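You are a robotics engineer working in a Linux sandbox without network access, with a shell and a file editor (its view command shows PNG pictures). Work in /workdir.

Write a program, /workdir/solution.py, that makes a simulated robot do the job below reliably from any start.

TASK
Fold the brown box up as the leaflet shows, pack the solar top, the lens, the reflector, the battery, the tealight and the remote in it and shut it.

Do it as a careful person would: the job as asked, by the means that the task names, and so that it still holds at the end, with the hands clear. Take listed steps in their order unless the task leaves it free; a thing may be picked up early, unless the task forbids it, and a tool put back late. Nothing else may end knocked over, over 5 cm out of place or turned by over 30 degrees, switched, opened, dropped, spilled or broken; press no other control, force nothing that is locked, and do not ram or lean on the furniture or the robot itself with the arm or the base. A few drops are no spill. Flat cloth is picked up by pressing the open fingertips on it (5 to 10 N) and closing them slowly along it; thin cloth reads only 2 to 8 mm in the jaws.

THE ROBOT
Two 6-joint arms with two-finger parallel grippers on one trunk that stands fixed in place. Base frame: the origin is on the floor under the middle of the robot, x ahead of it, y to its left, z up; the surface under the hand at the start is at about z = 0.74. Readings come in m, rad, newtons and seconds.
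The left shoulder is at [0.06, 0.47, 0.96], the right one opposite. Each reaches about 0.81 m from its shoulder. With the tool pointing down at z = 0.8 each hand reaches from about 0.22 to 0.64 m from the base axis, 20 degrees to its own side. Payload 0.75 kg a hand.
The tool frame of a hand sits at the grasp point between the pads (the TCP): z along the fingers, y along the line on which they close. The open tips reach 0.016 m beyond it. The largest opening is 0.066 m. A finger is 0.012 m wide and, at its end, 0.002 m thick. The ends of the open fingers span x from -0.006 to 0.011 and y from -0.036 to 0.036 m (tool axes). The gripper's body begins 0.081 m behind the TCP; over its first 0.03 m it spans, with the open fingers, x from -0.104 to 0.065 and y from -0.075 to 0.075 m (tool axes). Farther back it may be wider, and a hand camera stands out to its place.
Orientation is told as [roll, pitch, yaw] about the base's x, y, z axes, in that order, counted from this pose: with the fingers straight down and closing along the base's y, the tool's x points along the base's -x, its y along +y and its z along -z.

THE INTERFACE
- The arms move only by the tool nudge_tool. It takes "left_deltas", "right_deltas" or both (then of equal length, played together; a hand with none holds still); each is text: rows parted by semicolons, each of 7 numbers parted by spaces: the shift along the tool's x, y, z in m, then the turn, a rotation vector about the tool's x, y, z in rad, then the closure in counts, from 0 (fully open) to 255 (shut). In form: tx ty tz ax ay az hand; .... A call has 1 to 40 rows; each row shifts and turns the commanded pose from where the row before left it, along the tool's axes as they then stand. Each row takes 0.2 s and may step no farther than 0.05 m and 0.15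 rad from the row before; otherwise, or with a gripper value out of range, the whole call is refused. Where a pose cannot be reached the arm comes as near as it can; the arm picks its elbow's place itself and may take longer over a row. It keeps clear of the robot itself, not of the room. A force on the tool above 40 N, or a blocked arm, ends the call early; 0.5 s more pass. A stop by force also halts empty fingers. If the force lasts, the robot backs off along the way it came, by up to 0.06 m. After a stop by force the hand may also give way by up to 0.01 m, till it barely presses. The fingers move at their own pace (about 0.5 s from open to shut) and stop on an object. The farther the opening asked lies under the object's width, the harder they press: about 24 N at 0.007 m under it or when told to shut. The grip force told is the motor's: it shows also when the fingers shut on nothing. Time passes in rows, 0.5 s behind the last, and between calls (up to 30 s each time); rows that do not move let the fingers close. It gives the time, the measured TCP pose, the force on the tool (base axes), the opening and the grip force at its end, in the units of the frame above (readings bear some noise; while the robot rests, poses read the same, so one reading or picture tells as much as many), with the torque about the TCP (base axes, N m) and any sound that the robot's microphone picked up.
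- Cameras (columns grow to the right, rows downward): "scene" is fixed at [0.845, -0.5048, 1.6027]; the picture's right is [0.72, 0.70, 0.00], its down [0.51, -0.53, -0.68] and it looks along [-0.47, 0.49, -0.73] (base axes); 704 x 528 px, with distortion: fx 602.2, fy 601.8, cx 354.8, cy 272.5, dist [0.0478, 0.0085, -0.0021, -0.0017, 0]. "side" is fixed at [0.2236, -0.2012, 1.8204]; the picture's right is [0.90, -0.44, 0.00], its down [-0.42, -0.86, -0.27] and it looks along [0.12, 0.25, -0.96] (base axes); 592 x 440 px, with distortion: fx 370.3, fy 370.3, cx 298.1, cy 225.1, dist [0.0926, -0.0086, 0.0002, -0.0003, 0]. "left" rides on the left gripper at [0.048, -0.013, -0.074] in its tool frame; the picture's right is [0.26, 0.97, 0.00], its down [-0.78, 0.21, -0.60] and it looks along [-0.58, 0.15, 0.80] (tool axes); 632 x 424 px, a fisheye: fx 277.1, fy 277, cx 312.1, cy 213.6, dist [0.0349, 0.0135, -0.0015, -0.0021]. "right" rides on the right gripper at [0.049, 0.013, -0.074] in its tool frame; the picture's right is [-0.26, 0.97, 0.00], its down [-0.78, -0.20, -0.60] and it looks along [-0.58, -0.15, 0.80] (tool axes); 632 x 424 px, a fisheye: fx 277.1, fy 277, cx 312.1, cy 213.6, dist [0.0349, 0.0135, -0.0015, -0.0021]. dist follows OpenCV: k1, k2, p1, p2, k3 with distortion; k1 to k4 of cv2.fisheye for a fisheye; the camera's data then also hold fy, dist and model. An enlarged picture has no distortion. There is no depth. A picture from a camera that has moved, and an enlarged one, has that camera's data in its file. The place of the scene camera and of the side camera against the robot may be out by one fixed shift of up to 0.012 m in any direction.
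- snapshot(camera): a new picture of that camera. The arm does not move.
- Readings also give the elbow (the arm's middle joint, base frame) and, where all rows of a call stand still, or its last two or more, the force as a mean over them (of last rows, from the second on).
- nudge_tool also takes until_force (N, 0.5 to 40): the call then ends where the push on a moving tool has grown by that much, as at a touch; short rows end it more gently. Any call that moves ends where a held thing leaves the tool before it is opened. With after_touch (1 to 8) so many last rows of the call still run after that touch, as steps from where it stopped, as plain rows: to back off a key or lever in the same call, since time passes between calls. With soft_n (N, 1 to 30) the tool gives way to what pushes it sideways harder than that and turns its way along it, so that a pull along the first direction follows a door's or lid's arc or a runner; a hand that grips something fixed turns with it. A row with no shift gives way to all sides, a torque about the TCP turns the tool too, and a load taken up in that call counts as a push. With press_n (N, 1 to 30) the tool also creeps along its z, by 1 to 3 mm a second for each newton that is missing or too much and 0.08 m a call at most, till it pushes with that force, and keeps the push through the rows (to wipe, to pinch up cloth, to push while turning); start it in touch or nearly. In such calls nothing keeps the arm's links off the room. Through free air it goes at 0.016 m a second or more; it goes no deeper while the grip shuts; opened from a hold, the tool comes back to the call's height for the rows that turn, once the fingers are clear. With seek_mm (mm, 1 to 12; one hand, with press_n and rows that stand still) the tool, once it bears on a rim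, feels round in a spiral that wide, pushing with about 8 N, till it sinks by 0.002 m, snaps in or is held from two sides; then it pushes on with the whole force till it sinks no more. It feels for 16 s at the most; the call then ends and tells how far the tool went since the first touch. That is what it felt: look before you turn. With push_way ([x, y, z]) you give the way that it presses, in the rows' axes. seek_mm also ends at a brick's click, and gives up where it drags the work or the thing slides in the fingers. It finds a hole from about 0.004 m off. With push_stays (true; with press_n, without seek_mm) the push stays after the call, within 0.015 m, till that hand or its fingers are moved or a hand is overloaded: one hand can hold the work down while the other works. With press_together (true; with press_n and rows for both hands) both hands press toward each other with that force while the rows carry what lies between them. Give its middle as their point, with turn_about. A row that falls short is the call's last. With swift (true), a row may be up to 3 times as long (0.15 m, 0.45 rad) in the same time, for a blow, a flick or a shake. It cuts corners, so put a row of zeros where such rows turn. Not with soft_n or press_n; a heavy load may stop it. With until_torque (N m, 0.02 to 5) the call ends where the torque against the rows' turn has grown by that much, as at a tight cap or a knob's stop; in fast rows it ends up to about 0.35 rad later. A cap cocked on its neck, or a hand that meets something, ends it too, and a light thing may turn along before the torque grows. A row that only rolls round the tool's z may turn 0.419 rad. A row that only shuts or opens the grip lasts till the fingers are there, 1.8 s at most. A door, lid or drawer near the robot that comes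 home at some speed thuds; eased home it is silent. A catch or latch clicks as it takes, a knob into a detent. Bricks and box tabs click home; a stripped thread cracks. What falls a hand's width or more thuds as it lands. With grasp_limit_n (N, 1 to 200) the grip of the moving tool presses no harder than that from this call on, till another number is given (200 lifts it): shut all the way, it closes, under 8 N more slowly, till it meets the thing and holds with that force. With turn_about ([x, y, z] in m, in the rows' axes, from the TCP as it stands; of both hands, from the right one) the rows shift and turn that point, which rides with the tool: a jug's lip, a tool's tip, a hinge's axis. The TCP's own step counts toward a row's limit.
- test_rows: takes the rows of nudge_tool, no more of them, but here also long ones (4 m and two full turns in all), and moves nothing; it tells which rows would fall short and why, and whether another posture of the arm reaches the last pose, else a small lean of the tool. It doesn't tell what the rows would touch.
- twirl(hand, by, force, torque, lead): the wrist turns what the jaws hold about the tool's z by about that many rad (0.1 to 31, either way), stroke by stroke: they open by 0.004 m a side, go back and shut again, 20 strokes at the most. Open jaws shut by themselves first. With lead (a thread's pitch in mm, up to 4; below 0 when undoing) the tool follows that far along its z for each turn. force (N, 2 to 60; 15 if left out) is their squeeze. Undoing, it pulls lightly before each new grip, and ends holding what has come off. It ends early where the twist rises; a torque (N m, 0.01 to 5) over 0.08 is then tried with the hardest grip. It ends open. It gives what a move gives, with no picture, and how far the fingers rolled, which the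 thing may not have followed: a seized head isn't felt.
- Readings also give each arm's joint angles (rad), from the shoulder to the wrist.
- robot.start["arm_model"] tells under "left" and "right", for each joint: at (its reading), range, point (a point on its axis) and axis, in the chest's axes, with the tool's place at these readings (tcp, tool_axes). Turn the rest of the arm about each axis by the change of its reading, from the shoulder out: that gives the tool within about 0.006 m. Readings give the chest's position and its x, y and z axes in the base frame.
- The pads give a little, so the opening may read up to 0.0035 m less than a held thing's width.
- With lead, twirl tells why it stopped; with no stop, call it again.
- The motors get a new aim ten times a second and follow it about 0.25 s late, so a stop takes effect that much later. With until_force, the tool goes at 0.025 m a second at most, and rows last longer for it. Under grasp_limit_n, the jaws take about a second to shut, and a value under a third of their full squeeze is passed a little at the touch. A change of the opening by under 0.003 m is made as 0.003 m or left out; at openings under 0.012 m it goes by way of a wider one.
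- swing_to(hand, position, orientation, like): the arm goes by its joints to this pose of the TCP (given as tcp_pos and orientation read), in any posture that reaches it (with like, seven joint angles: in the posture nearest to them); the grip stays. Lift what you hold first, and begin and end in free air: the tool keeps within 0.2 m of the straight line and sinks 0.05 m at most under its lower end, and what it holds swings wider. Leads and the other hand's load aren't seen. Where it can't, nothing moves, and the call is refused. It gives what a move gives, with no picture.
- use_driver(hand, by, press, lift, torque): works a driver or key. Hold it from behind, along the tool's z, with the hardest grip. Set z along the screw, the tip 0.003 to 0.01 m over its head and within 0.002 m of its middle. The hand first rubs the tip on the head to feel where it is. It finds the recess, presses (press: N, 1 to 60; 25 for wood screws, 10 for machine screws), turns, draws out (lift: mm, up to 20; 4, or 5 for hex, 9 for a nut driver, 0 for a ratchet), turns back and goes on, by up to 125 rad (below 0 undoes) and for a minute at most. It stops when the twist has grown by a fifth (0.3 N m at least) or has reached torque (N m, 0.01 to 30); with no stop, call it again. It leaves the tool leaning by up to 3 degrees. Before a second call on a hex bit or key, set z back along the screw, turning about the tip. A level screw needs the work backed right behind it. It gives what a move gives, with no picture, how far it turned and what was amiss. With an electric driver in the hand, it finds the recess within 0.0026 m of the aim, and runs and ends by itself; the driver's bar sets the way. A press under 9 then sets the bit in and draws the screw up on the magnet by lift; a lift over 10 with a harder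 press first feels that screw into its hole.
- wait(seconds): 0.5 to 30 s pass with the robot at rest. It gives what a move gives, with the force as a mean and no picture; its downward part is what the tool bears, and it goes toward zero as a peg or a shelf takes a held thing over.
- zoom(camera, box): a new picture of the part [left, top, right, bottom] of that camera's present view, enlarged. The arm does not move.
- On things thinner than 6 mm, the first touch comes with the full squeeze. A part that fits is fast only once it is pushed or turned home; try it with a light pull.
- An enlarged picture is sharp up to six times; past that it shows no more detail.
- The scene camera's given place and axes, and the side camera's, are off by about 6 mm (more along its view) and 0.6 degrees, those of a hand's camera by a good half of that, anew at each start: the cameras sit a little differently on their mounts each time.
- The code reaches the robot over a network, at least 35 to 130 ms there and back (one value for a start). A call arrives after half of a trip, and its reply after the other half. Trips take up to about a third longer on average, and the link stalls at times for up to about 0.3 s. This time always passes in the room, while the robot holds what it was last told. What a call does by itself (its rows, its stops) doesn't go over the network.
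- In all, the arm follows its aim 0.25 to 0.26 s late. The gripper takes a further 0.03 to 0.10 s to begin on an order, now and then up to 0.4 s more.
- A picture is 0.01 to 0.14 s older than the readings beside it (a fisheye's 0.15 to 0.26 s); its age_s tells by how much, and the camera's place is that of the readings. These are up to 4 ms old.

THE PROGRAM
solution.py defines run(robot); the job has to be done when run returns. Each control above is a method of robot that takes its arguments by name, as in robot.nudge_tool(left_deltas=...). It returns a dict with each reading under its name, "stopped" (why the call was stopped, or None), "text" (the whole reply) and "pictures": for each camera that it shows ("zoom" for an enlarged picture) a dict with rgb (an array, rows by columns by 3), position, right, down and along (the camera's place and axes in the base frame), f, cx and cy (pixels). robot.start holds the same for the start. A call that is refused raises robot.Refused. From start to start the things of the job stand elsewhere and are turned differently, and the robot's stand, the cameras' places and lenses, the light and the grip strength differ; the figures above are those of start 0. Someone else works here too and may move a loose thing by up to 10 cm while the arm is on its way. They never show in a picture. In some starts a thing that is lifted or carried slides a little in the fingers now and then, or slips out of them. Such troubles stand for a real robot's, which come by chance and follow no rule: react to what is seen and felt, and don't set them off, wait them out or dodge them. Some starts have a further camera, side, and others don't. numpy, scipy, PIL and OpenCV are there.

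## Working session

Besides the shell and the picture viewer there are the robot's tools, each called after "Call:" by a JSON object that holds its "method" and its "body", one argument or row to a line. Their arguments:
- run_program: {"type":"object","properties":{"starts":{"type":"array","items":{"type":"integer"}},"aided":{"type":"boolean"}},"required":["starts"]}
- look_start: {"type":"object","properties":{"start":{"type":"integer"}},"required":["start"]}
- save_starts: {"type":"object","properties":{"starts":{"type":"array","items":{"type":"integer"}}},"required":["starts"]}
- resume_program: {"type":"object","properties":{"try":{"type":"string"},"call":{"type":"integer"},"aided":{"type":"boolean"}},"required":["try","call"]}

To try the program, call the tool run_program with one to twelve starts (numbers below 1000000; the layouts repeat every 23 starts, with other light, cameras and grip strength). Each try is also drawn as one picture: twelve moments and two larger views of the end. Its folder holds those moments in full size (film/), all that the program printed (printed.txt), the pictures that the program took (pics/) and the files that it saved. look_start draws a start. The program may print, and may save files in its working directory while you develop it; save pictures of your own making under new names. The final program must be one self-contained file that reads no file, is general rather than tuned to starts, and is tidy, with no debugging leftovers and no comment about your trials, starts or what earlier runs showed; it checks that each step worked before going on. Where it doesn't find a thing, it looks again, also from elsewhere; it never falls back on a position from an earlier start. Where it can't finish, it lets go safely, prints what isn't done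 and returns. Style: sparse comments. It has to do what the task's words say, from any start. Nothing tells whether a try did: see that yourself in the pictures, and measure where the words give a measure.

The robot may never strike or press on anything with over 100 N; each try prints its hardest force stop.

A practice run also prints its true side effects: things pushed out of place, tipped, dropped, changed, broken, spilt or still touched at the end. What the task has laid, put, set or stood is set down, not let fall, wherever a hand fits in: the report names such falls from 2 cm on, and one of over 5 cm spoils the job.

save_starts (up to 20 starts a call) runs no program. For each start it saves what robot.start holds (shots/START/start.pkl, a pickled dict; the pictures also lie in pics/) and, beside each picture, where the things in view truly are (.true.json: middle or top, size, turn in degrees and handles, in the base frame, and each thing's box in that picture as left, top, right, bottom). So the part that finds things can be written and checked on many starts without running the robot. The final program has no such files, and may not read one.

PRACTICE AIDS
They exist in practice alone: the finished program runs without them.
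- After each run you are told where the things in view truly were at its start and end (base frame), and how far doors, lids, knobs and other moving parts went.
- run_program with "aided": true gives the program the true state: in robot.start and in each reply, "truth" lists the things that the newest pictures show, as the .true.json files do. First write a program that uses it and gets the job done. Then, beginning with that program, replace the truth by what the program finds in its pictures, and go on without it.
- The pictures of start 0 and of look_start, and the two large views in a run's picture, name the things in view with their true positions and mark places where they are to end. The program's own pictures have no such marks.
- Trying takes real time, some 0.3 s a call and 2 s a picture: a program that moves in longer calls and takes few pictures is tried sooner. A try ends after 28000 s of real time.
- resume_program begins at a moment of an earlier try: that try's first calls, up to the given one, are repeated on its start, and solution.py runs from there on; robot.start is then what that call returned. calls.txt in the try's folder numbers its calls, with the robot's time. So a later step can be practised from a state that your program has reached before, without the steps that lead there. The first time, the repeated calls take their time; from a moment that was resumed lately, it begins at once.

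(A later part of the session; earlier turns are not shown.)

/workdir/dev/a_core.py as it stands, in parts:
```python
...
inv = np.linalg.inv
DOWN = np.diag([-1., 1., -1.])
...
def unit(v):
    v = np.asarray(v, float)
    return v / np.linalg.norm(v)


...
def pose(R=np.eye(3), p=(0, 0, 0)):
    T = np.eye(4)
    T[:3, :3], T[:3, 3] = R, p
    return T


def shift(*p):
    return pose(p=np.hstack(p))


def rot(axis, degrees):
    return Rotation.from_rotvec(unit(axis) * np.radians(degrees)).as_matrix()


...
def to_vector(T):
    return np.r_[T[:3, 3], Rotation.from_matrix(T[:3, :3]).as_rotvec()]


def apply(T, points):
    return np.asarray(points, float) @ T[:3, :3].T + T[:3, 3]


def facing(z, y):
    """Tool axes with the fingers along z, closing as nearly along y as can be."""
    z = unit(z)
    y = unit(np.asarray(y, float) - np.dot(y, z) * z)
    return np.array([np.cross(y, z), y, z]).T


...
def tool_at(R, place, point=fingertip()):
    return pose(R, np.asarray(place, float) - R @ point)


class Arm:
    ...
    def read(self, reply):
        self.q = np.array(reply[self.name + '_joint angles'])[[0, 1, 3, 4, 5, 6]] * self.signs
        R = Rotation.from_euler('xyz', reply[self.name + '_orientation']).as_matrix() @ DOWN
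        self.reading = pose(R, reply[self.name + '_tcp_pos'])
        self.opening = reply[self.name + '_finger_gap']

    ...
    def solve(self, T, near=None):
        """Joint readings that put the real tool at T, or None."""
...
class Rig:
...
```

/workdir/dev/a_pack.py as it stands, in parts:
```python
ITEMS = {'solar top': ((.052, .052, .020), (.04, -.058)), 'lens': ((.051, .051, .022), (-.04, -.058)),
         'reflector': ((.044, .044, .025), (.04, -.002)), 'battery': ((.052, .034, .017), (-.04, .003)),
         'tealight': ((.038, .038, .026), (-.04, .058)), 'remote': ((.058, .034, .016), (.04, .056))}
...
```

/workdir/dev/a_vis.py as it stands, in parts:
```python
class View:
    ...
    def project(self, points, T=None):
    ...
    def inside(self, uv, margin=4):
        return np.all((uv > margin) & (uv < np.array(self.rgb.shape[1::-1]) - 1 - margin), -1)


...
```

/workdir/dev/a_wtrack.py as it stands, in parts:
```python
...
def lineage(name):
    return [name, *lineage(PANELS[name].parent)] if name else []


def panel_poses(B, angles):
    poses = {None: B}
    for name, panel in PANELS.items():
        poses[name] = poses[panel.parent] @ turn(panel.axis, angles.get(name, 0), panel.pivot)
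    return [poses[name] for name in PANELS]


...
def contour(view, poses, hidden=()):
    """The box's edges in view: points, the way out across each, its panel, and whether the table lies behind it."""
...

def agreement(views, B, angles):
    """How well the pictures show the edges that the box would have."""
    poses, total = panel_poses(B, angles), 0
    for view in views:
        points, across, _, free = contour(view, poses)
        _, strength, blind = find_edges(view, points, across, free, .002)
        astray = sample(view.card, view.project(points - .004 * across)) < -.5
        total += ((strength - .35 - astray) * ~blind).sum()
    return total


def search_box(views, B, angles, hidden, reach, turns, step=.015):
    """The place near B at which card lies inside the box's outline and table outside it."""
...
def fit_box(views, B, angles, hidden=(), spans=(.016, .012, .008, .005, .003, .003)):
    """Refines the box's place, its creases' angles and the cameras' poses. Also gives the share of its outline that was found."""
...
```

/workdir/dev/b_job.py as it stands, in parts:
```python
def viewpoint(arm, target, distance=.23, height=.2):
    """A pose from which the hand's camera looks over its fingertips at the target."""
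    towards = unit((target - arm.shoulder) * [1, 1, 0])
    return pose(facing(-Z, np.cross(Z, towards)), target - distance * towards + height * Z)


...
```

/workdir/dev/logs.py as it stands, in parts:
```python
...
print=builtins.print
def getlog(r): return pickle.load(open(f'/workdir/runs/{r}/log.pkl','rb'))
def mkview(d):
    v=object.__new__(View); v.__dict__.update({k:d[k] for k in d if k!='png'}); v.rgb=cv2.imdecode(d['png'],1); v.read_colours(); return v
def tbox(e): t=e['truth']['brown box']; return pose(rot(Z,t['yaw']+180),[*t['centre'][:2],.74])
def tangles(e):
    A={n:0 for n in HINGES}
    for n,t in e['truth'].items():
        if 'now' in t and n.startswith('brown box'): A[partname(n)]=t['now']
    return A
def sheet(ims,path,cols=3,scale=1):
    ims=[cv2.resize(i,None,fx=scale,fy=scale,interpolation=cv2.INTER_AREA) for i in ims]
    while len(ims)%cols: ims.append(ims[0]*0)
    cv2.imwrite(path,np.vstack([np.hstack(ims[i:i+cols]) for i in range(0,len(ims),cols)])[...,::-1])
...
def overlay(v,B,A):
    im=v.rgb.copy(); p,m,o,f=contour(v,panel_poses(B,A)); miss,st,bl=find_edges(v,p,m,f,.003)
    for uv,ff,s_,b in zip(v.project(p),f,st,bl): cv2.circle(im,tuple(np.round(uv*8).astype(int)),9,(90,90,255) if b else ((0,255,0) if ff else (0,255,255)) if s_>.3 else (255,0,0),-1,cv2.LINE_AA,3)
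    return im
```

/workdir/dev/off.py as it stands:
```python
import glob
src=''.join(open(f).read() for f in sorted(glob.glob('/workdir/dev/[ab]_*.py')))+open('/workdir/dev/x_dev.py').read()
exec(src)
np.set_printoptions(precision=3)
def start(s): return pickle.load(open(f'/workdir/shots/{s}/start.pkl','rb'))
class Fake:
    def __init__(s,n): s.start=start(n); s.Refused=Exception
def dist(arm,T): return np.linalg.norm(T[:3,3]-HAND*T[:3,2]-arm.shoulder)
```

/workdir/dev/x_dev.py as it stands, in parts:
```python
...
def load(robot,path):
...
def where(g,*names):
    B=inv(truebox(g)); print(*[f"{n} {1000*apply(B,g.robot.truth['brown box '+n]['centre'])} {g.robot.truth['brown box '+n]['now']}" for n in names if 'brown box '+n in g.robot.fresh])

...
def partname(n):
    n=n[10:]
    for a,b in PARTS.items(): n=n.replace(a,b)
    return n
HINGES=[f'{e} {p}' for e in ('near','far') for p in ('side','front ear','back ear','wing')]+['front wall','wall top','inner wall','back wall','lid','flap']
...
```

View /tmp/a.png

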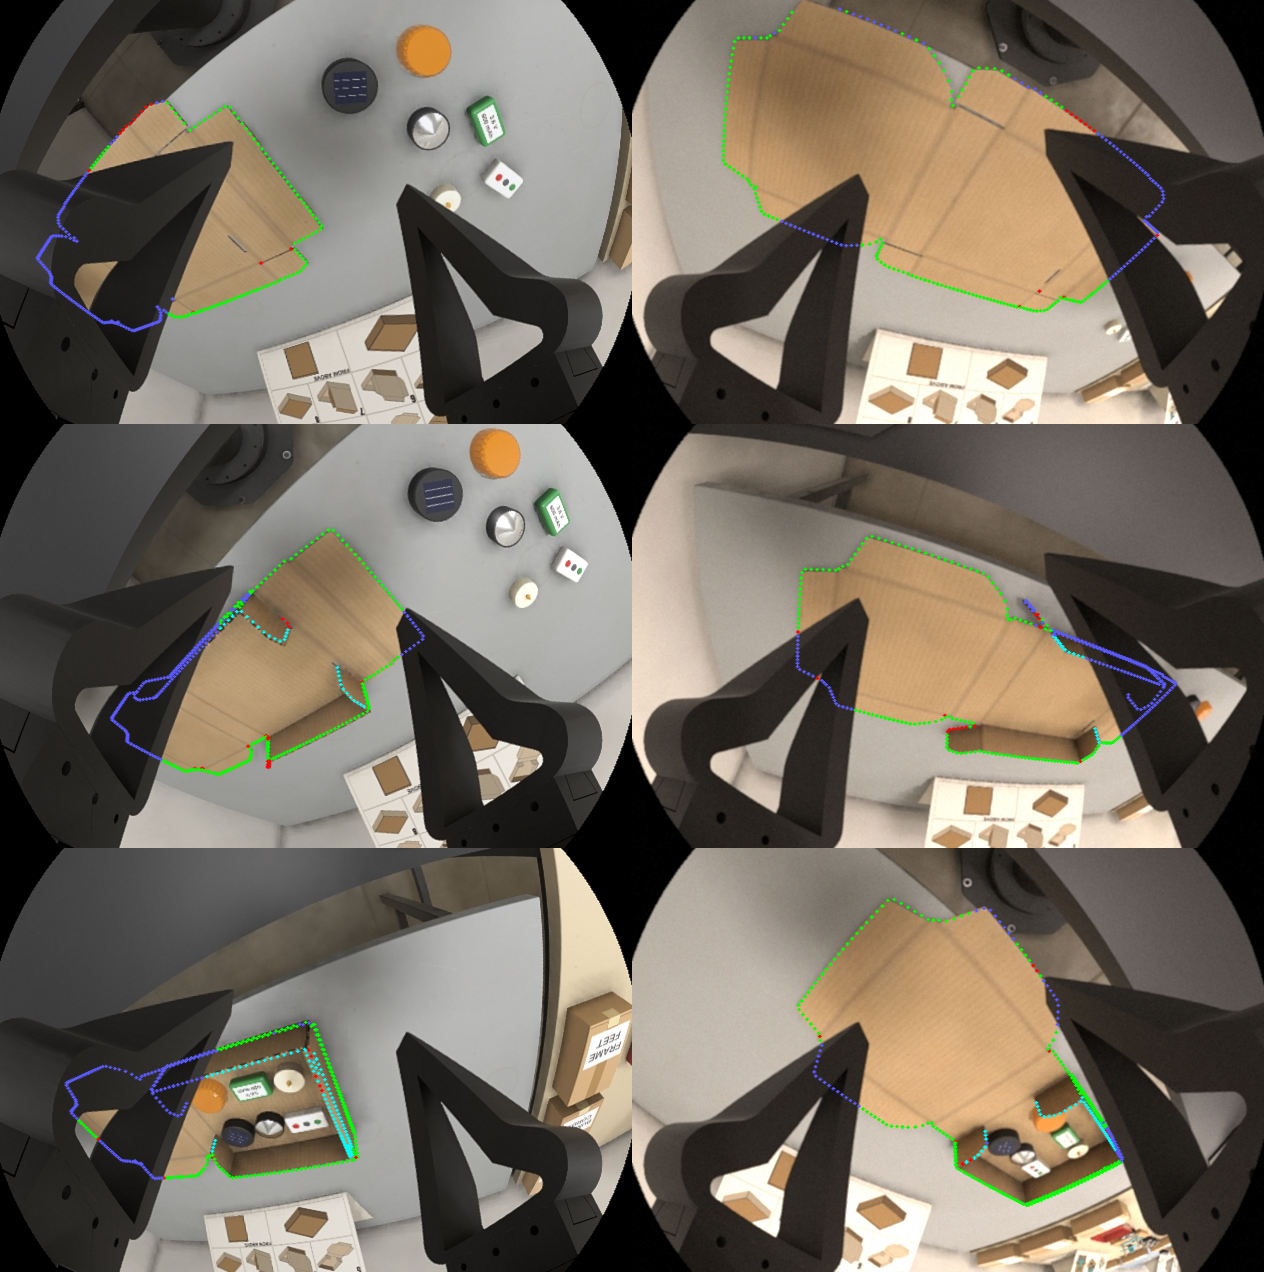

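```bash
cd /workdir/dev; cat > /tmp/v2.py <<'E'
exec(open('/workdir/dev/logs.py').read())
L=getlog('053_start15')
S=[e for e in L if e['what']=='survey']
V=[mkview(d) for d in S[1]['views']]
masks=[np.median([mkview(e['views'][k]).dark for e in S],0)>.5 for k in (0,1)]
masks=[cv2.dilate(m.astype(np.uint8),np.ones((7,7)))>0 for m in masks]
eyes=[inv(v.tool)@v.T for v in V]
pickle.dump((masks,eyes),open('/workdir/dev/masks.pkl','wb'))
g=Rig(Fake(15))
def vp(arm,eye,target,d,el,off,roll):
    towards=unit((target-arm.shoulder)*[1,1,0]); sight=np.cos(np.radians(el))*towards-np.sin(np.radians(el))*Z
    across=unit(np.cross(Z,towards)*(1-roll)+Y*roll)
    R=facing(sight,across)@rot(Y,off)
    return tool_at(R,target-d*sight,eye[:3,3])
def at(x,y,a=0): return pose(rot(Z,a),[x,y,.74])
A0={n:0 for n in HINGES}
A1=dict(A0,**{n:90 for n in HINGES if 'side' in n or 'ear' in n})
A2=dict(A1,**{n:90 for n in ('front wall','wall top','inner wall')})
A3=dict(A2,**{'near wing':100,'far wing':100,'flap':55})
A4=dict(A2,**{'near wing':90,'far wing':90,'flap':90,'lid':90,'back wall':90})
ST=[(at(.46,-.02,25),A0),(at(.395,-.09),A0),(at(.395,-.09),A1),(at(.39,.02),A2),(at(.398,.18),A3),(at(.398,.18),A4)]
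def frac(k,T,B,A):
    v=V[k]; v.T=T@eyes[k]; ins=v.inside; v.inside=lambda uv,m=4: np.ones(len(uv),bool)
    p,m,o,f=contour(v,panel_poses(B,A)); del v.inside
    uv=v.project(p); ok=v.inside(uv,8); ok[ok]=~masks[k][tuple(uv[ok].astype(int).T[::-1])]
    return ok.mean()
for k,arm in enumerate(g.arms):
    y=(.02,-.14)[k]
    print(arm.name,'old',[round(frac(k,viewpoint(arm,apply(B,[0,y,0])),B,A),2) for B,A in ST])
    res=[]
    for d in (.3,.34,.38):
     for el in (52,60,68):
      for off in (5,10,15):
       for roll in (0,.5,1):
        for y in ((-.05,0,.05),(-.1,-.15,-.2))[k]:
            Ts=[vp(arm,eyes[k],apply(B,[0,y,0]),d,el,off,roll) for B,A in ST]
            qs=[arm.solve(T) for T in Ts]
            if any(q is None for q in qs) or max(dist(arm,T) for T in Ts)>.585: continue
            fr=[frac(k,T,B,A) for T,(B,A) in zip(Ts,ST)]
            res.append((round(np.mean(fr),2),d,el,off,roll,y,np.round(fr,2),np.round(Ts[1][:3,3],2),np.round(Ts[4][:3,3],2),np.round(qs[1],1)))
    for d in (.3,.34,.38):
        for r in sorted([r for r in res if r[1]==d],key=lambda r:-r[0])[:5]: print(*r)
E
time python3 /tmp/v2.py
```

```text
left old [np.float64(0.67), np.float64(0.55), np.float64(0.56), np.float64(0.57), np.float64(0.57), np.float64(0.78)]
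0.47 0.3 52 15 1 0 [0.36 0.3  0.44 0.55 0.5  0.65] [0.36 0.04 0.91] [0.32 0.28 0.92] [-0.9  0.4  1.7 -0.5  0.7 -0.4]
0.46 0.3 52 15 0 0 [0.48 0.46 0.44 0.43 0.38 0.56] [0.35 0.01 0.93] [0.32 0.26 0.93] [-1.   0.4  1.5 -0.   0.8  0. ]
0.44 0.3 52 15 1 -0.05 [0.37 0.31 0.42 0.44 0.44 0.64] [ 0.36 -0.01  0.91] [0.33 0.24 0.92] [-0.9  0.5  1.4 -0.4  0.8 -0.5]
0.44 0.3 60 15 0 0 [0.47 0.46 0.47 0.45 0.3  0.52] [ 0.37 -0.01  0.94] [0.34 0.25 0.94] [-1.   0.6  1.1 -0.   1.2  0. ]
0.44 0.3 68 15 0 0.05 [0.47 0.42 0.41 0.49 0.39 0.46] [0.38 0.01 0.95] [0.36 0.27 0.95] [-1.   0.7  0.9 -0.   1.4  0. ]
0.5 0.34 52 15 0 0 [0.52 0.49 0.43 0.5  0.42 0.6 ] [0.34 0.03 0.96] [0.31 0.28 0.96] [-1.   0.3  1.5 -0.   0.9  0. ]
0.49 0.34 52 15 1 0 [0.36 0.36 0.47 0.54 0.54 0.67] [0.34 0.06 0.94] [0.31 0.3  0.95] [-0.9  0.3  1.7 -0.4  0.8 -0.4]
0.48 0.34 60 15 0 0 [0.52 0.47 0.43 0.51 0.39 0.57] [0.36 0.01 0.98] [0.33 0.26 0.98] [-1.   0.5  1.1 -0.   1.2  0. ]
0.48 0.34 60 15 1 0 [0.35 0.32 0.46 0.55 0.54 0.68] [0.36 0.03 0.96] [0.33 0.28 0.97] [-0.9  0.4  1.4 -0.3  1.  -0.6]
0.46 0.34 52 5 0.5 0 [0.48 0.45 0.38 0.45 0.43 0.59] [0.35 0.04 0.97] [0.31 0.29 0.97] [-0.9  0.2  1.7 -0.1  0.6 -0.2]
0.52 0.38 52 10 1 -0.05 [0.43 0.45 0.49 0.55 0.5  0.68] [0.34 0.03 0.98] [0.3  0.27 0.99] [-0.9  0.2  1.6 -0.3  0.8 -0.6]
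0.52 0.38 52 15 1 -0.05 [0.41 0.41 0.5  0.54 0.53 0.71] [0.34 0.03 0.98] [0.3  0.27 0.98] [-0.9  0.3  1.6 -0.4  0.8 -0.5]
0.51 0.38 52 15 0 0 [0.47 0.46 0.48 0.53 0.45 0.64] [0.33 0.06 0.99] [0.29 0.3  0.99] [-1.   0.2  1.6 -0.   0.9  0. ]
0.5 0.38 52 10 1 0 [0.43 0.44 0.44 0.52 0.48 0.66] [0.34 0.08 0.98] [0.29 0.31 0.99] [-0.9  0.1  1.8 -0.3  0.7 -0.5]
0.5 0.38 52 15 0.5 -0.05 [0.51 0.43 0.39 0.47 0.48 0.72] [0.34 0.02 0.98] [0.3  0.26 0.99] [-1.   0.3  1.4 -0.2  1.  -0.2]
right old [np.float64(0.48), np.float64(0.58), np.float64(0.59), np.float64(0.68), np.float64(0.77), np.float64(0.8)]
0.61 0.3 52 5 0 -0.15 [0.52 0.43 0.6  0.63 0.63 0.81] [ 0.31 -0.31  0.94] [ 0.34 -0.07  0.94] [ 0.6 -0.4  2.5  0.1  0.5 -0.1]
0.61 0.3 52 15 0.5 -0.1 [0.47 0.45 0.67 0.62 0.62 0.79] [ 0.31 -0.28  0.93] [ 0.35 -0.03  0.93] [ 0.6 -0.3  2.4  0.2  0.6 -0. ]
0.6 0.3 52 10 0 -0.1 [0.49 0.48 0.65 0.61 0.57 0.77] [ 0.31 -0.27  0.94] [ 0.35 -0.02  0.94] [ 0.7 -0.3  2.4  0.   0.5 -0.1]
0.6 0.3 52 10 0 -0.15 [0.45 0.48 0.7  0.61 0.59 0.75] [ 0.31 -0.31  0.94] [ 0.34 -0.07  0.94] [ 0.6 -0.4  2.5  0.   0.6 -0.1]
0.6 0.3 52 15 0 -0.1 [0.45 0.59 0.66 0.6  0.56 0.74] [ 0.31 -0.27  0.93] [ 0.34 -0.02  0.93] [ 0.7 -0.3  2.4  0.   0.6 -0.1]
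0.67 0.34 52 15 0.5 -0.1 [0.51 0.6  0.76 0.66 0.68 0.79] [ 0.29 -0.29  0.96] [ 0.34 -0.05  0.96] [ 0.6 -0.4  2.4  0.2  0.8  0. ]
0.66 0.34 60 15 0.5 -0.1 [0.5  0.56 0.72 0.67 0.67 0.83] [ 0.32 -0.27  0.98] [ 0.35 -0.03  0.98] [ 0.6 -0.2  2.1  0.1  1.   0.1]
0.65 0.34 52 10 0 -0.1 [0.53 0.61 0.68 0.65 0.64 0.8 ] [ 0.3  -0.28  0.97] [ 0.33 -0.04  0.97] [ 0.7 -0.4  2.4  0.   0.7 -0.1]
0.64 0.34 52 10 0.5 -0.1 [0.56 0.55 0.68 0.65 0.67 0.77] [ 0.3  -0.29  0.96] [ 0.34 -0.05  0.96] [ 0.6 -0.4  2.4  0.2  0.7  0. ]
0.64 0.34 52 15 0 -0.1 [0.48 0.64 0.68 0.63 0.61 0.78] [ 0.29 -0.29  0.96] [ 0.33 -0.04  0.96] [ 0.7 -0.4  2.4  0.   0.8 -0.1]
0.69 0.38 52 15 0.5 -0.1 [0.54 0.66 0.76 0.7  0.67 0.83] [ 0.28 -0.31  0.99] [ 0.32 -0.07  0.99] [ 0.5 -0.5  2.4  0.2  0.9  0. ]
0.68 0.38 52 10 0.5 -0.15 [0.58 0.54 0.73 0.71 0.66 0.84] [ 0.27 -0.35  1.  ] [ 0.32 -0.12  1.  ] [ 0.4 -0.7  2.5  0.1  0.9  0. ]
0.68 0.38 60 15 0.5 -0.1 [0.53 0.63 0.74 0.69 0.64 0.83] [ 0.3  -0.29  1.01] [ 0.34 -0.04  1.01] [ 0.6 -0.3  2.1  0.1  1.1  0.1]
0.67 0.38 52 10 0.5 -0.1 [0.61 0.6  0.68 0.67 0.64 0.79] [ 0.28 -0.31  1.  ] [ 0.33 -0.07  0.99] [ 0.5 -0.6  2.4  0.2  0.8  0. ]
0.66 0.38 52 5 0 -0.1 [0.61 0.63 0.61 0.68 0.62 0.83] [ 0.28 -0.3   1.01] [ 0.32 -0.06  1.01] [ 0.6 -0.6  2.4  0.   0.8 -0.1]
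real	0m13.964s
user	0m13.511s
sys	0m0.230s
```

```bash
cd /workdir/dev; python3 - <<'E'
s=open('a_wtrack.py').read()
s=s.replace('''def agreement(views, B, angles):
    """How well the pictures show the edges that the box would have."""
    poses, total = panel_poses(B, angles), 0
    for view in views:
        points, across, _, free = contour(view, poses)''','''def agreement(views, B, angles, hidden):
    """How well the pictures show the edges that the box would have."""
    poses, total = panel_poses(B, angles), 0
    for view in views:
        points, across, _, free = contour(view, poses, hidden)''')
s+='''

def shapes(crease):
    """The ways in which a crease, and those that go with it, may stand."""
    if crease == 'front wall':
        ways = [(a, 0, 0) for a in range(0, 40, 3)] + [(a, b, b * .6) for a in range(20, 90, 8) for b in range(15, 90, 15)] + [(90, 85, 95)]
        return [dict(zip(('front wall', 'wall top', 'inner wall'), way)) for way in ways]
    if crease == 'back wall':
        return [{crease: a, 'lid': b} for a in (0, 5, 10, 20, 30, 40, 50, 60, 70, 80, 88) for b in range(-10, 93, 6) if b < a + 15]
    return [{crease: a} for a in range(-45 * ('ear' in crease), 130, 4)]


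def track(views, B, angles, moved, reach=.12, swing=30):
    """Finds the box near B by the panels that have kept their angles, then the angles of the creases that have moved."""
    B = search_box(views, B, angles, moved, reach, np.arange(-swing, swing + 1, 5))
    B, angles, quality = fit_box(views, B, angles, moved)
    for i, crease in enumerate(moved):
        angles = max(({**angles, **shape} for shape in shapes(crease)), key=lambda a: agreement(views, B, a, moved[i + 1:]))
    return fit_box(views, B, angles, spans=(.005, .004, .003, .003))
'''
open('a_wtrack.py','w').write(s)
E
cat > /workdir/dev/tt.py <<'E'
exec(open('/workdir/dev/logs.py').read())
import time
def moved(tag):
    m=re.match(r'(creasing|folding) the (.*?)( up| in)?$',tag)
    if 'shut' in tag: return ['back wall']
    if 'tabs' in tag: return ['front wall']
    if not m: return []
    w=m[2]
    if w.endswith('ears'): return [f'{e} {w[:-1]}' for e in ('near','far')]
    if w.endswith('side') and m[1]=='folding': e=w.split()[0]; return [w,e+' front ear',e+' back ear']
    return [w]
def go(r,show=True):
    L=getlog(r); S=[e for e in L if e['what']=='survey']; B=tbox(S[0]); A=tangles(S[0]); out=[]
    for i,e in enumerate(S):
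        V=[mkview(d) for d in e['views']]; t=time.time()
        if 'moving' in e['tag']: B=tbox(e)@shift(.02,-.02,0)
        B,A,q=track(V,B,A,moved(e['tag'])); T=tangles(e); v=to_vector(inv(tbox(e))@B)
        fr={partname(n) for n in e['fresh'] if n.startswith('brown box ')}
        bad=[f"{n}={A[n]:.0f}/{T[n]:.0f}" for n in HINGES if n in fr and (abs(A[n]-T[n])>(6 if 'ear' not in n else 12) or n in moved(e['tag'])[:1+('ears' in e['tag'])])]
        out.append(f"{i:2} {e['tag'][:24]:24} q{q:.2f} {1000*v[0]:.1f} {1000*v[1]:.1f} {np.degrees(v[5]):.1f} "+' '.join(bad))
        RES[r,i]=V,B,A
    if show: print(r,*out,sep='\n')
RES={}
if __name__=='__main__':
    for r in sys.argv[1:]: go(r)
E
time python3 tt.py 053_start15 050_start0 052_start17
```

```text
053_start15
 0                          q0.95 0.0 1.2 -0.1 
 1 placing the blank        q0.90 1.4 -0.1 -0.0 
 2 placing the blank        q0.92 0.9 -0.3 0.0 
 3 creasing the near side   q0.91 0.9 -1.7 -0.1 near side=-7/8
 4 creasing the far side    q0.92 2.0 -1.8 -0.3 near side=-6/14
 5 folding the far side up  q0.87 2.1 -0.9 0.5 near side=-2/13
 6 folding the near side up q0.87 0.5 -1.0 0.2 near side=85/85
 7 folding the front ears i q0.88 0.9 -0.8 0.3 near front ear=89/90
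 8 folding the back ears in q0.93 0.3 -0.9 0.4 near back ear=90/91
 9 creasing the front wall  q0.93 0.4 -1.4 0.1 front wall=7/7
10 folding the front wall   q0.90 1.8 -0.5 -0.0 front wall=91/90 wall top=83/76 inner wall=95/102
11 seating the tabs         q0.90 1.4 0.0 0.2 front wall=90/90 wall top=83/91 inner wall=95/88
12 moving the box           q0.93 0.3 -1.3 0.7 wall top=83/90 inner wall=95/89
13 remote                   q0.94 0.3 -0.8 0.8 wall top=76/90 inner wall=96/89
14 moving the box           q0.91 -0.6 -0.6 0.6 wall top=74/89 inner wall=96/90
15 creasing the far wing    q0.95 0.0 -0.5 0.2 wall top=67/88 inner wall=98/92
16 folding the far wing in  q0.93 -0.1 -1.0 0.3 wall top=64/88 inner wall=98/92
17 folding the far wing in  q0.93 -0.3 -1.1 0.4 wall top=66/88 inner wall=98/92
18 folding the far wing in  q0.93 -0.5 -0.9 0.1 wall top=66/88 inner wall=98/92
050_start0
 0                          q0.87 0.1 1.9 -0.0 
 1 placing the blank        q0.89 -0.2 1.4 -0.1 
 2 placing the blank        q0.94 0.9 0.9 0.3 
 3 placing the blank        q0.91 0.2 0.3 -0.1 
 4 placing the blank        q0.91 0.2 -0.3 0.2 
 5 creasing the near side   q0.89 1.2 0.1 0.6 
 6 creasing the far side    q0.92 2.2 -0.4 0.7 
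 7 folding the far side up  q0.91 1.3 0.2 0.6 
 8 folding the near side up q0.94 0.0 -0.2 0.3 near side=86/85
 9 folding the front ears i q0.94 0.1 0.1 0.3 near front ear=91/91
10 folding the back ears in q0.95 0.5 0.4 0.2 near back ear=90/91
11 creasing the front wall  q0.96 1.1 -0.8 0.1 front wall=7/7
12 folding the front wall   q0.92 1.6 0.9 0.2 front wall=91/90 inner wall=95/102
13 seating the tabs         q0.93 1.6 1.1 -0.1 front wall=90/89 wall top=84/90 inner wall=95/89
14 moving the box           q0.97 -0.5 -0.5 0.2 wall top=81/89
15 remote                   q0.96 -0.4 -0.2 0.2 wall top=75/89 inner wall=96/90
16 moving the box           q0.93 -2.1 0.4 0.6 wall top=76/89
17 creasing the far wing    q0.96 -0.9 -0.2 0.0 wall top=68/88
18 creasing the far wing    q0.95 -1.0 -0.2 0.6 wall top=66/87
19 creasing the far wing    q0.94 -1.2 0.0 0.8 wall top=65/87
052_start17
 0                          q0.90 0.2 -0.0 -0.1 
 1 placing the blank        q0.96 -0.7 0.6 -0.4 
 2 placing the blank        q0.93 -1.0 -0.0 0.3 
 3 placing the blank        q0.93 -0.2 -0.5 0.4 
 4 creasing the near side   q0.90 0.1 -0.2 -0.1 near side=3/8
 5 creasing the far side    q0.91 0.1 -0.5 -0.1 
 6 folding the far side up  q0.90 -0.7 0.1 -0.4 
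 7 folding the near side up q0.90 -1.5 0.2 0.1 near side=89/88
 8 folding the front ears i q0.91 -1.4 -0.0 0.1 near front ear=92/92 far front ear=88/88
 9 folding the back ears in q0.96 -0.8 -0.1 -0.1 near back ear=93/94
10 creasing the front wall  q0.98 -0.3 -0.7 -0.4 front wall=7/8
11 folding the front wall   q0.93 0.2 -0.1 -0.3 front wall=92/90 wall top=83/70 inner wall=95/109
12 seating the tabs         q0.94 0.7 0.7 -0.3 front wall=92/90 wall top=84/70 inner wall=95/109
13 seating the tabs         q0.94 -0.4 0.3 -0.4 front wall=92/90 wall top=84/70 inner wall=95/108
14 seating the tabs         q0.94 -0.2 0.2 -0.3 front wall=92/90 wall top=84/70 inner wall=95/108
real	1m5.250s
user	1m2.763s
sys	0m1.437s
```

```bash
cd /workdir/dev; cat > /tmp/v3.py <<'E'
import sys
__name__='x'
exec(open('/workdir/dev/tt.py').read())
ims=[]
for r,i in ('053_start15',3),('053_start15',4),('052_start17',4):
    e=[e for e in getlog(r) if e['what']=='survey'][i]
    V=[mkview(d) for d in e['views']]; A=tangles(e); B,A1,q=fit_box(V,tbox(e),A,['near side'])
    print(r,i,A['near side'],[ (a,round(agreement(V,B,{**A,'near side':a},()))) for a in range(-8,30,4)])
    for v in V:
        im=overlay(v,B,A); c=v.project(apply(B,[-.13,0,0])).astype(int); c=np.clip(c,[140,90],[632-140,424-90])
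        ims.append(cv2.resize(im[c[1]-90:c[1]+90,c[0]-140:c[0]+140],None,fx=2.3,fy=2.3,interpolation=cv2.INTER_CUBIC))
sheet(ims,'/tmp/a.png',2,1)
E
python3 /tmp/v3.py
```

```text
053_start15 3 8.5 [(-8, 54), (-4, 53), (0, 53), (4, 54), (8, 54), (12, 53), (16, 51), (20, 47), (24, 44), (28, 43)]
053_start15 4 13.5 [(-8, 52), (-4, 53), (0, 53), (4, 54), (8, 54), (12, 54), (16, 54), (20, 52), (24, 47), (28, 45)]
052_start17 4 8.5 [(-8, 66), (-4, 69), (0, 69), (4, 69), (8, 70), (12, 69), (16, 68), (20, 64), (24, 61), (28, 60)]
```

View /tmp/a.png

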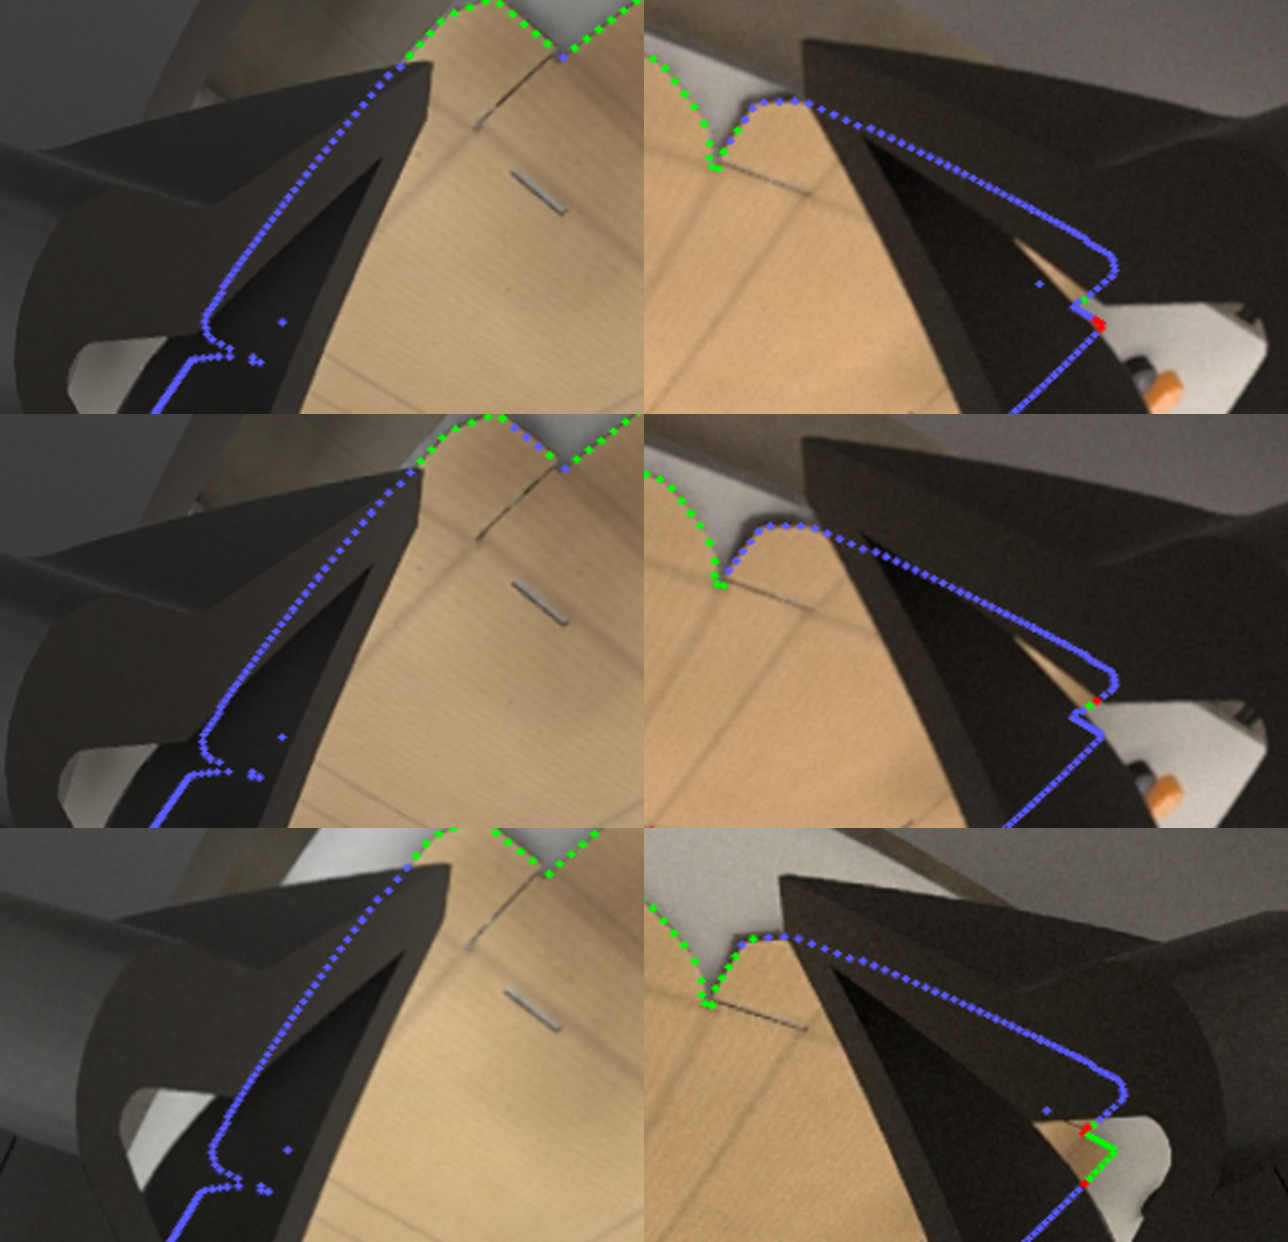

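```bash
cd /workdir/dev; cat > vopt.py <<'E'
exec(open('/workdir/dev/logs.py').read())
masks,eyes=pickle.load(open('/workdir/dev/masks.pkl','rb'))
S=[e for e in getlog('053_start15') if e['what']=='survey']
V=[mkview(d) for d in S[1]['views']]
g=Rig(Fake(15))
def at(x,y,a=0): return pose(rot(Z,a),[x,y,.74])
A0={n:0 for n in HINGES}
Ac=dict(A0,**{'near side':10,'far side':10})
As=dict(A0,**{'near side':88,'far side':88})
A1=dict(A0,**{n:90 for n in HINGES if 'side' in n or 'ear' in n})
A2=dict(A1,**{n:90 for n in ('front wall','wall top','inner wall')})
Aw=dict(A2,**{'near wing':20,'far wing':20})
A3=dict(A2,**{'near wing':100,'far wing':100,'flap':55})
A4=dict(A2,**{'near wing':90,'far wing':90,'flap':90,'lid':90,'back wall':90})
EARS=[n for n in HINGES if 'ear' in n.split()]
ST={'fold':[(at(.395,-.09),Ac,['near side','far side']),(at(.395,-.09),As,['near side','far side']),(at(.395,-.09),A1,EARS+['front wall'])],
    'pack':[(at(.39,.02),A2,[])],
    'lid':[(at(.398,.18),Aw,['near wing','far wing']),(at(.398,.18),A3,['near wing','far wing','flap']),(at(.398,.18),A4,['lid'])]}
names=list(PANELS); moved_by=np.array([[c in lineage(n) for c in names[1:]] for n in names])
def info(k,T,B,A):
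    v=V[k]; v.T=T@eyes[k]; poses=panel_poses(B,A)
    points,across,owners,free=contour(v,poses); uv=v.project(points); ok=~masks[k][tuple(uv.astype(int).T[::-1])]
    d=np.linalg.norm(points-v.T[:3,3],axis=1)
    def turning(axis,about): return (np.cross(axis,points-about)*across).sum(1)
    cr=[turning(T[:3,:3]@p.axis,apply(T,p.pivot)) for T,p in zip(poses,PANELS.values())][1:]
    J=np.c_[across[:,:2],turning(Z,B[:3,3]),np.transpose(cr)*moved_by[owners],-across,-np.cross(points-v.T[:3,3],across)]
    w=ok*np.where(free,1,.4)/(.002*d/.3)**2
    H=(J.T*w)@J; H[-6:,-6:]+=np.diag(np.array([.0012]*3+[.004]*3)**-2.)
    return H[:-6,:-6]-H[:-6,-6:]@inv(H[-6:,-6:])@H[-6:,:-6]
def sig(Hs,want):
    sp=np.r_[.05,.05,.3,[.3 if n in want else .03 for n in names[1:]]]
    s=np.sqrt(np.diag(inv(sum(Hs)+np.diag(sp**-2.))))
    return np.r_[1000*s[:2],np.degrees(s[2])*4,[np.degrees(s[2+names.index(n)])*(.4 if 'ear' in n.split() else 1) for n in want]]
def vp(arm,B,p):
    x,y,z,yaw,tilt=p
    R=rot(Z,yaw)@rot(Y,-tilt)@DOWN
    return pose(R,B[:3,3]+[x,y,z])
if __name__=='__main__':
  rng=np.random.default_rng(0)
  for st,cases in ST.items():
    B=cases[0][0]
    old=[viewpoint(a,apply(B,[0,y,0])) for a,y in zip(g.arms,(.02,-.14))]
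    print(st,'old',*[np.round(sig([info(k,old[k],*c[:2]) for k in (0,1)],c[2]),1) for c in cases])
    C=[[],[]]
    for k,arm in enumerate(g.arms):
        while len(C[k])<260:
            p=[rng.uniform(-.15,.1),rng.uniform(.02,.3) if k==0 else rng.uniform(-.38,-.16),rng.uniform(.18,.26),rng.uniform(-110,40) if k==0 else rng.uniform(-40,110),rng.uniform(-10,30)]
            T=vp(arm,B,p); q=arm.solve(T)
            if q is None or dist(arm,T)>.57 or q[4]<.4 or q[4]>1.9 or abs(q[3])>.6: continue
            C[k].append((p,[info(k,T,*c[:2]) for c in cases]))
    res=[]
    for pl,Hl in C[0]:
        for pr,Hr in C[1]:
            s=[sig([a,b],c[2]) for a,b,c in zip(Hl,Hr,cases)]
            res.append(((np.concatenate(s)**2).sum(),pl,pr,s))
    for r in sorted(res,key=lambda r:r[0])[:5]: print(round(r[0],1),np.round(r[1],2),np.round(r[2],2),*[np.round(s,1) for s in r[3]])
E
time python3 vopt.py
```

```text
fold old [1.2 1.2 0.6 2.9 1.5] [1.1 1.2 0.6 0.8 1.3] [1.1 1.2 0.6 0.8 0.9 0.6 0.7 1.3]
18.1 [ -0.14   0.08   0.19 -87.41  -5.  ] [  0.06  -0.34   0.21 106.63  -7.06] [1.2 1.1 0.6 1.7 1.7] [1.1 1.1 0.6 0.5 0.7] [1.1 1.1 0.6 0.5 0.8 0.5 0.8 1.1]
18.2 [ -0.12   0.18   0.19 -88.76  22.04] [-0.14 -0.16  0.2  29.13 11.82] [1.1 1.1 0.6 1.8 1.4] [1.  1.1 0.6 0.5 1.3] [1.  1.1 0.6 0.8 0.6 0.5 0.6 1.1]
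18.2 [ -0.14   0.08   0.19 -87.41  -5.  ] [-0.14 -0.16  0.2  29.13 11.82] [1.1 1.2 0.7 1.7 1.5] [1.1 1.2 0.6 0.5 1.3] [1.  1.2 0.7 0.5 0.5 0.5 0.5 1.2]
18.4 [ -0.14   0.08   0.19 -87.41  -5.  ] [  0.01  -0.27   0.18 104.91  -9.46] [1.2 1.1 0.6 1.8 1.7] [1.1 1.1 0.6 0.5 0.8] [1.1 1.1 0.6 0.5 0.8 0.5 0.7 1.1]
18.8 [  -0.08    0.18    0.19 -107.94    7.36] [-0.14 -0.16  0.2  29.13 11.82] [1.1 1.1 0.6 1.9 1.5] [1.1 1.1 0.6 0.6 1.1] [1.  1.1 0.6 0.8 0.6 0.5 0.6 1.2]
pack old [1.1 1.1 0.6]
2.5 [   0.07    0.11    0.18 -108.97   21.8 ] [-0.14 -0.2   0.2  36.98 18.54] [1.  1.  0.6]
2.5 [   0.07    0.11    0.18 -108.97   21.8 ] [-0.14 -0.36  0.18 88.93  5.82] [1.1 1.  0.6]
2.5 [   0.07    0.24    0.2  -108.47   29.54] [-0.14 -0.36  0.18 88.93  5.82] [1.1 1.  0.5]
2.5 [   0.07    0.11    0.18 -108.97   21.8 ] [-0.13 -0.19  0.2  23.61 20.92] [1.  1.  0.6]
2.5 [   0.07    0.24    0.2  -108.47   29.54] [-0.14 -0.2   0.2  36.98 18.54] [1.  1.1 0.6]
lid old [1.2 1.1 0.6 1.9 2.5] [1.2 1.2 0.6 1.  1.7 1.5] [1.2 1.1 0.9 0.9]
19.9 [ -0.11   0.14   0.19 -90.2    5.77] [-0.14 -0.33  0.2  20.25 13.91] [1.1 1.1 0.6 1.5 2. ] [1.1 1.1 0.6 1.  1.1 1.4] [1.2 1.2 0.7 1. ]
20.0 [ -0.11   0.14   0.19 -90.2    5.77] [-0.11 -0.37  0.18 20.67  6.26] [1.1 1.1 0.6 1.5 2. ] [1.1 1.1 0.6 0.9 1.1 1.3] [1.2 1.3 0.8 1.1]
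20.1 [ -0.14   0.1    0.2  -88.87  19.88] [-0.11 -0.37  0.18 20.67  6.26] [1.1 1.1 0.6 1.4 2.1] [1.1 1.1 0.6 0.9 1.2 1.3] [1.2 1.3 0.8 0.9]
20.1 [ -0.08   0.11   0.21 -77.14  -7.92] [-0.11 -0.37  0.18 20.67  6.26] [1.1 1.1 0.6 1.5 2.1] [1.1 1.1 0.6 0.9 1.  1.3] [1.2 1.3 0.8 0.8]
20.1 [ -0.14   0.1    0.2  -88.87  19.88] [-0.14 -0.33  0.2  20.25 13.91] [1.1 1.1 0.6 1.4 2.1] [1.1 1.1 0.6 1.  1.2 1.4] [1.2 1.2 0.7 0.9]
real	0m39.845s
user	0m39.248s
sys	0m0.255s
```

```bash
cd /workdir/dev; cat > /tmp/v4.py <<'E'
__name__='x'
exec(open('/workdir/dev/vopt.py').read())
cases=sum(ST.values(),[])+[(at(.47,-.0,28),A0,[]),(at(.47,-.12,-28),A0,[])]
rng=np.random.default_rng(1)
def ok(arm,p):
    for c in cases:
        T=vp(arm,shift(c[0][:3,3]),p); q=arm.solve(T)
        if q is None or dist(arm,T)>.585 or q[4]<.4 or q[4]>1.95 or abs(q[3])>.6: return False
    return True
def H(k,p): return [info(k,vp(g.arms[k],shift(c[0][:3,3]),p),*c[:2]) for c in cases]
def cost(Hl,Hr):
    s=[sig([a,b],c[2]) for a,b,c in zip(Hl,Hr,cases)]; return (np.concatenate(s)**2).sum()+(s[0][3:]**2).sum(),s
for z,P in (.2,[[-.11,.14,.2,-88,5],[-.13,-.3,.2,28,12]]),(.29,[[-.11,.2,.29,-88,20],[-.13,-.33,.29,40,20]]):
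    Hs=[H(k,P[k]) for k in (0,1)]; best=cost(*Hs)[0]+1e3*(not all(ok(a,p) for a,p in zip(g.arms,P))); print(best)
    for it in range(500):
        k=it%2; p=np.array(P[k])+rng.normal(size=5)*[.02,.03,0,8,5]*rng.choice([.4,1])
        if not ok(g.arms[k],p) or p[0]<-.14: continue
        h=H(k,p); c=cost(*([h,Hs[1]] if k==0 else [Hs[0],h]))[0]
        if c<best: best=c; P[k]=p; Hs[k]=h
    print(round(best,1),np.round(P,2),*[np.round(s,1) for s in cost(*Hs)[1]])
E
time python3 /tmp/v4.py; grep -h -c "" /workdir/runs/05[023]*/out.txt; cat /workdir/runs/053_start17/out.txt
```

```text
62.21279713720442
54.8 [[ -0.14   0.11   0.2  -70.1    6.1 ]
 [ -0.14  -0.32   0.2   20.99   3.76]] [1.1 1.1 0.6 1.7 1.5] [1.1 1.1 0.6 0.6 1.4] [1.  1.1 0.6 0.5 1.3 0.5 0.8 1.2] [1.1 1.1 0.6] [1.1 1.1 0.6 1.3 2. ] [1.1 1.1 0.6 1.  1.1 1.4] [1.2 1.2 0.9 0.9] [1.2 1.2 0.7] [1.2 1.2 0.7]
84.4268440444376
74.5 [[ -0.14   0.16   0.29 -77.02  14.54]
 [ -0.14  -0.37   0.29  33.51  22.92]] [1.4 1.2 0.7 2.  1.8] [1.3 1.2 0.6 0.6 1.1] [1.2 1.2 0.6 0.8 1.1 0.7 0.9 1.4] [1.3 1.2 0.6] [1.3 1.2 0.7 2.  2.7] [1.3 1.3 0.6 1.5 1.2 1.6] [1.4 1.3 0.8 0.9] [1.3 1.3 0.7] [1.4 1.4 0.7]
24
24
19
19
22
23
24
24
24
  -> [0.39, -0.06] 26
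placing the blank   -> [0.409, -0.107] 5
placing the blank 1  -> [0.392, -0.088] 1
creasing the near side JUMP brown box 100 [0.368, -0.092, 0.805] [0.391, -0.093, 0.745] 0.127
  -> near side=9 [0.392, -0.093] 0
creasing the far side JUMP brown box 126 [0.412, -0.094, 0.803] [0.393, -0.094, 0.756] 0.113
  -> near side=14 far side=14 [0.396, -0.092] 0
folding the far side up   -> far side=87 far front ear=-12 far back ear=-12 [0.391, -0.095] -1
folding the near side up   -> near side=85 near front ear=-38 near back ear=-38 [0.397, -0.098] 1
folding the front ears in   -> near side=82 near front ear=93 far side=75 far front ear=87 [0.396, -0.098] 1
folding the back ears in   -> near back ear=92 far back ear=87 [0.397, -0.099] 1
creasing the front wall JUMP brown box 309 [0.397, -0.099, 0.742] [0.397, -0.074, 0.811] 0.125
JUMP brown box 311 [0.397, -0.074, 0.811] [0.397, -0.098, 0.76] 0.126
  -> near side=90 front wall=8 back wall=-3 [0.398, -0.1] 1
folding the front wall   -> near front ear=90 far side=89 far front ear=90 front wall=90 wall top=77 inner wall=102 back wall=0 [0.401, -0.101] 1
seating the tabs   -> wall top=85 inner wall=94 [0.401, -0.104] 1
moving the box   -> [0.389, 0.019] -1
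solar top JUMP solar top 410 [0.317, 0.252, 0.75] [0.278, 0.213, 0.75] 0.076
lens reflector battery tealight remote   -> [0.389, 0.019] -1
moving the box   -> [0.398, 0.177] 0
creasing the far wing   -> far wing=23 [0.393, 0.185] 0
folding the far wing in   -> [0.391, 0.185] -2
folding the far wing in 1  -> [0.388, 0.187] -4
folding the far wing in 2  -> [0.385, 0.189] -6
real	0m29.262s
user	0m28.514s
sys	0m0.116s
```

```bash
cd /workdir/dev; cat > /tmp/v5.py <<'E'
exec(open('/workdir/dev/logs.py').read())
def top(v,c,z,half=.045,px=.0006):
    s=np.arange(-half,half,px); P=np.stack(np.meshgrid(c[0]-s,c[1]-s,[z],indexing='ij'),-1)[:,:,0]
    uv=v.project(P).astype(np.float32); return cv2.remap(v.rgb,uv[...,0],uv[...,1],cv2.INTER_CUBIC)
rows=[]
for r in ['050_start0','052_start14','053_start8','053_start15','053_start17','053_start20']:
    L=getlog(r); E=[e for e in L if e['what']=='items']
    if not E: print(r,'none'); continue
    v=mkview(E[0]['views'][0]); ims=[]
    for n in ITEMS: ims.append(top(v,E[0]['truth'][n]['centre'],.74+ITEMS[n][0][2]))
    ims.append(cv2.resize(v.rgb,(224,150),interpolation=cv2.INTER_AREA))
    rows.append(np.hstack(ims))
    ims=[]
    for n in ITEMS:
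        e=[e for e in L if e['what']==n][0]; v=mkview(e['views'][0]); ims.append(top(v,e['truth'][n]['centre'],.74+ITEMS[n][0][2]))
    ims.append(cv2.resize(v.rgb,(224,150),interpolation=cv2.INTER_AREA))
    if len(rows)<6: rows.append(np.hstack(ims))
cv2.imwrite('/tmp/a.png',np.vstack(rows)[...,::-1])
E
python3 /tmp/v5.py
```

```text
(no output)
```

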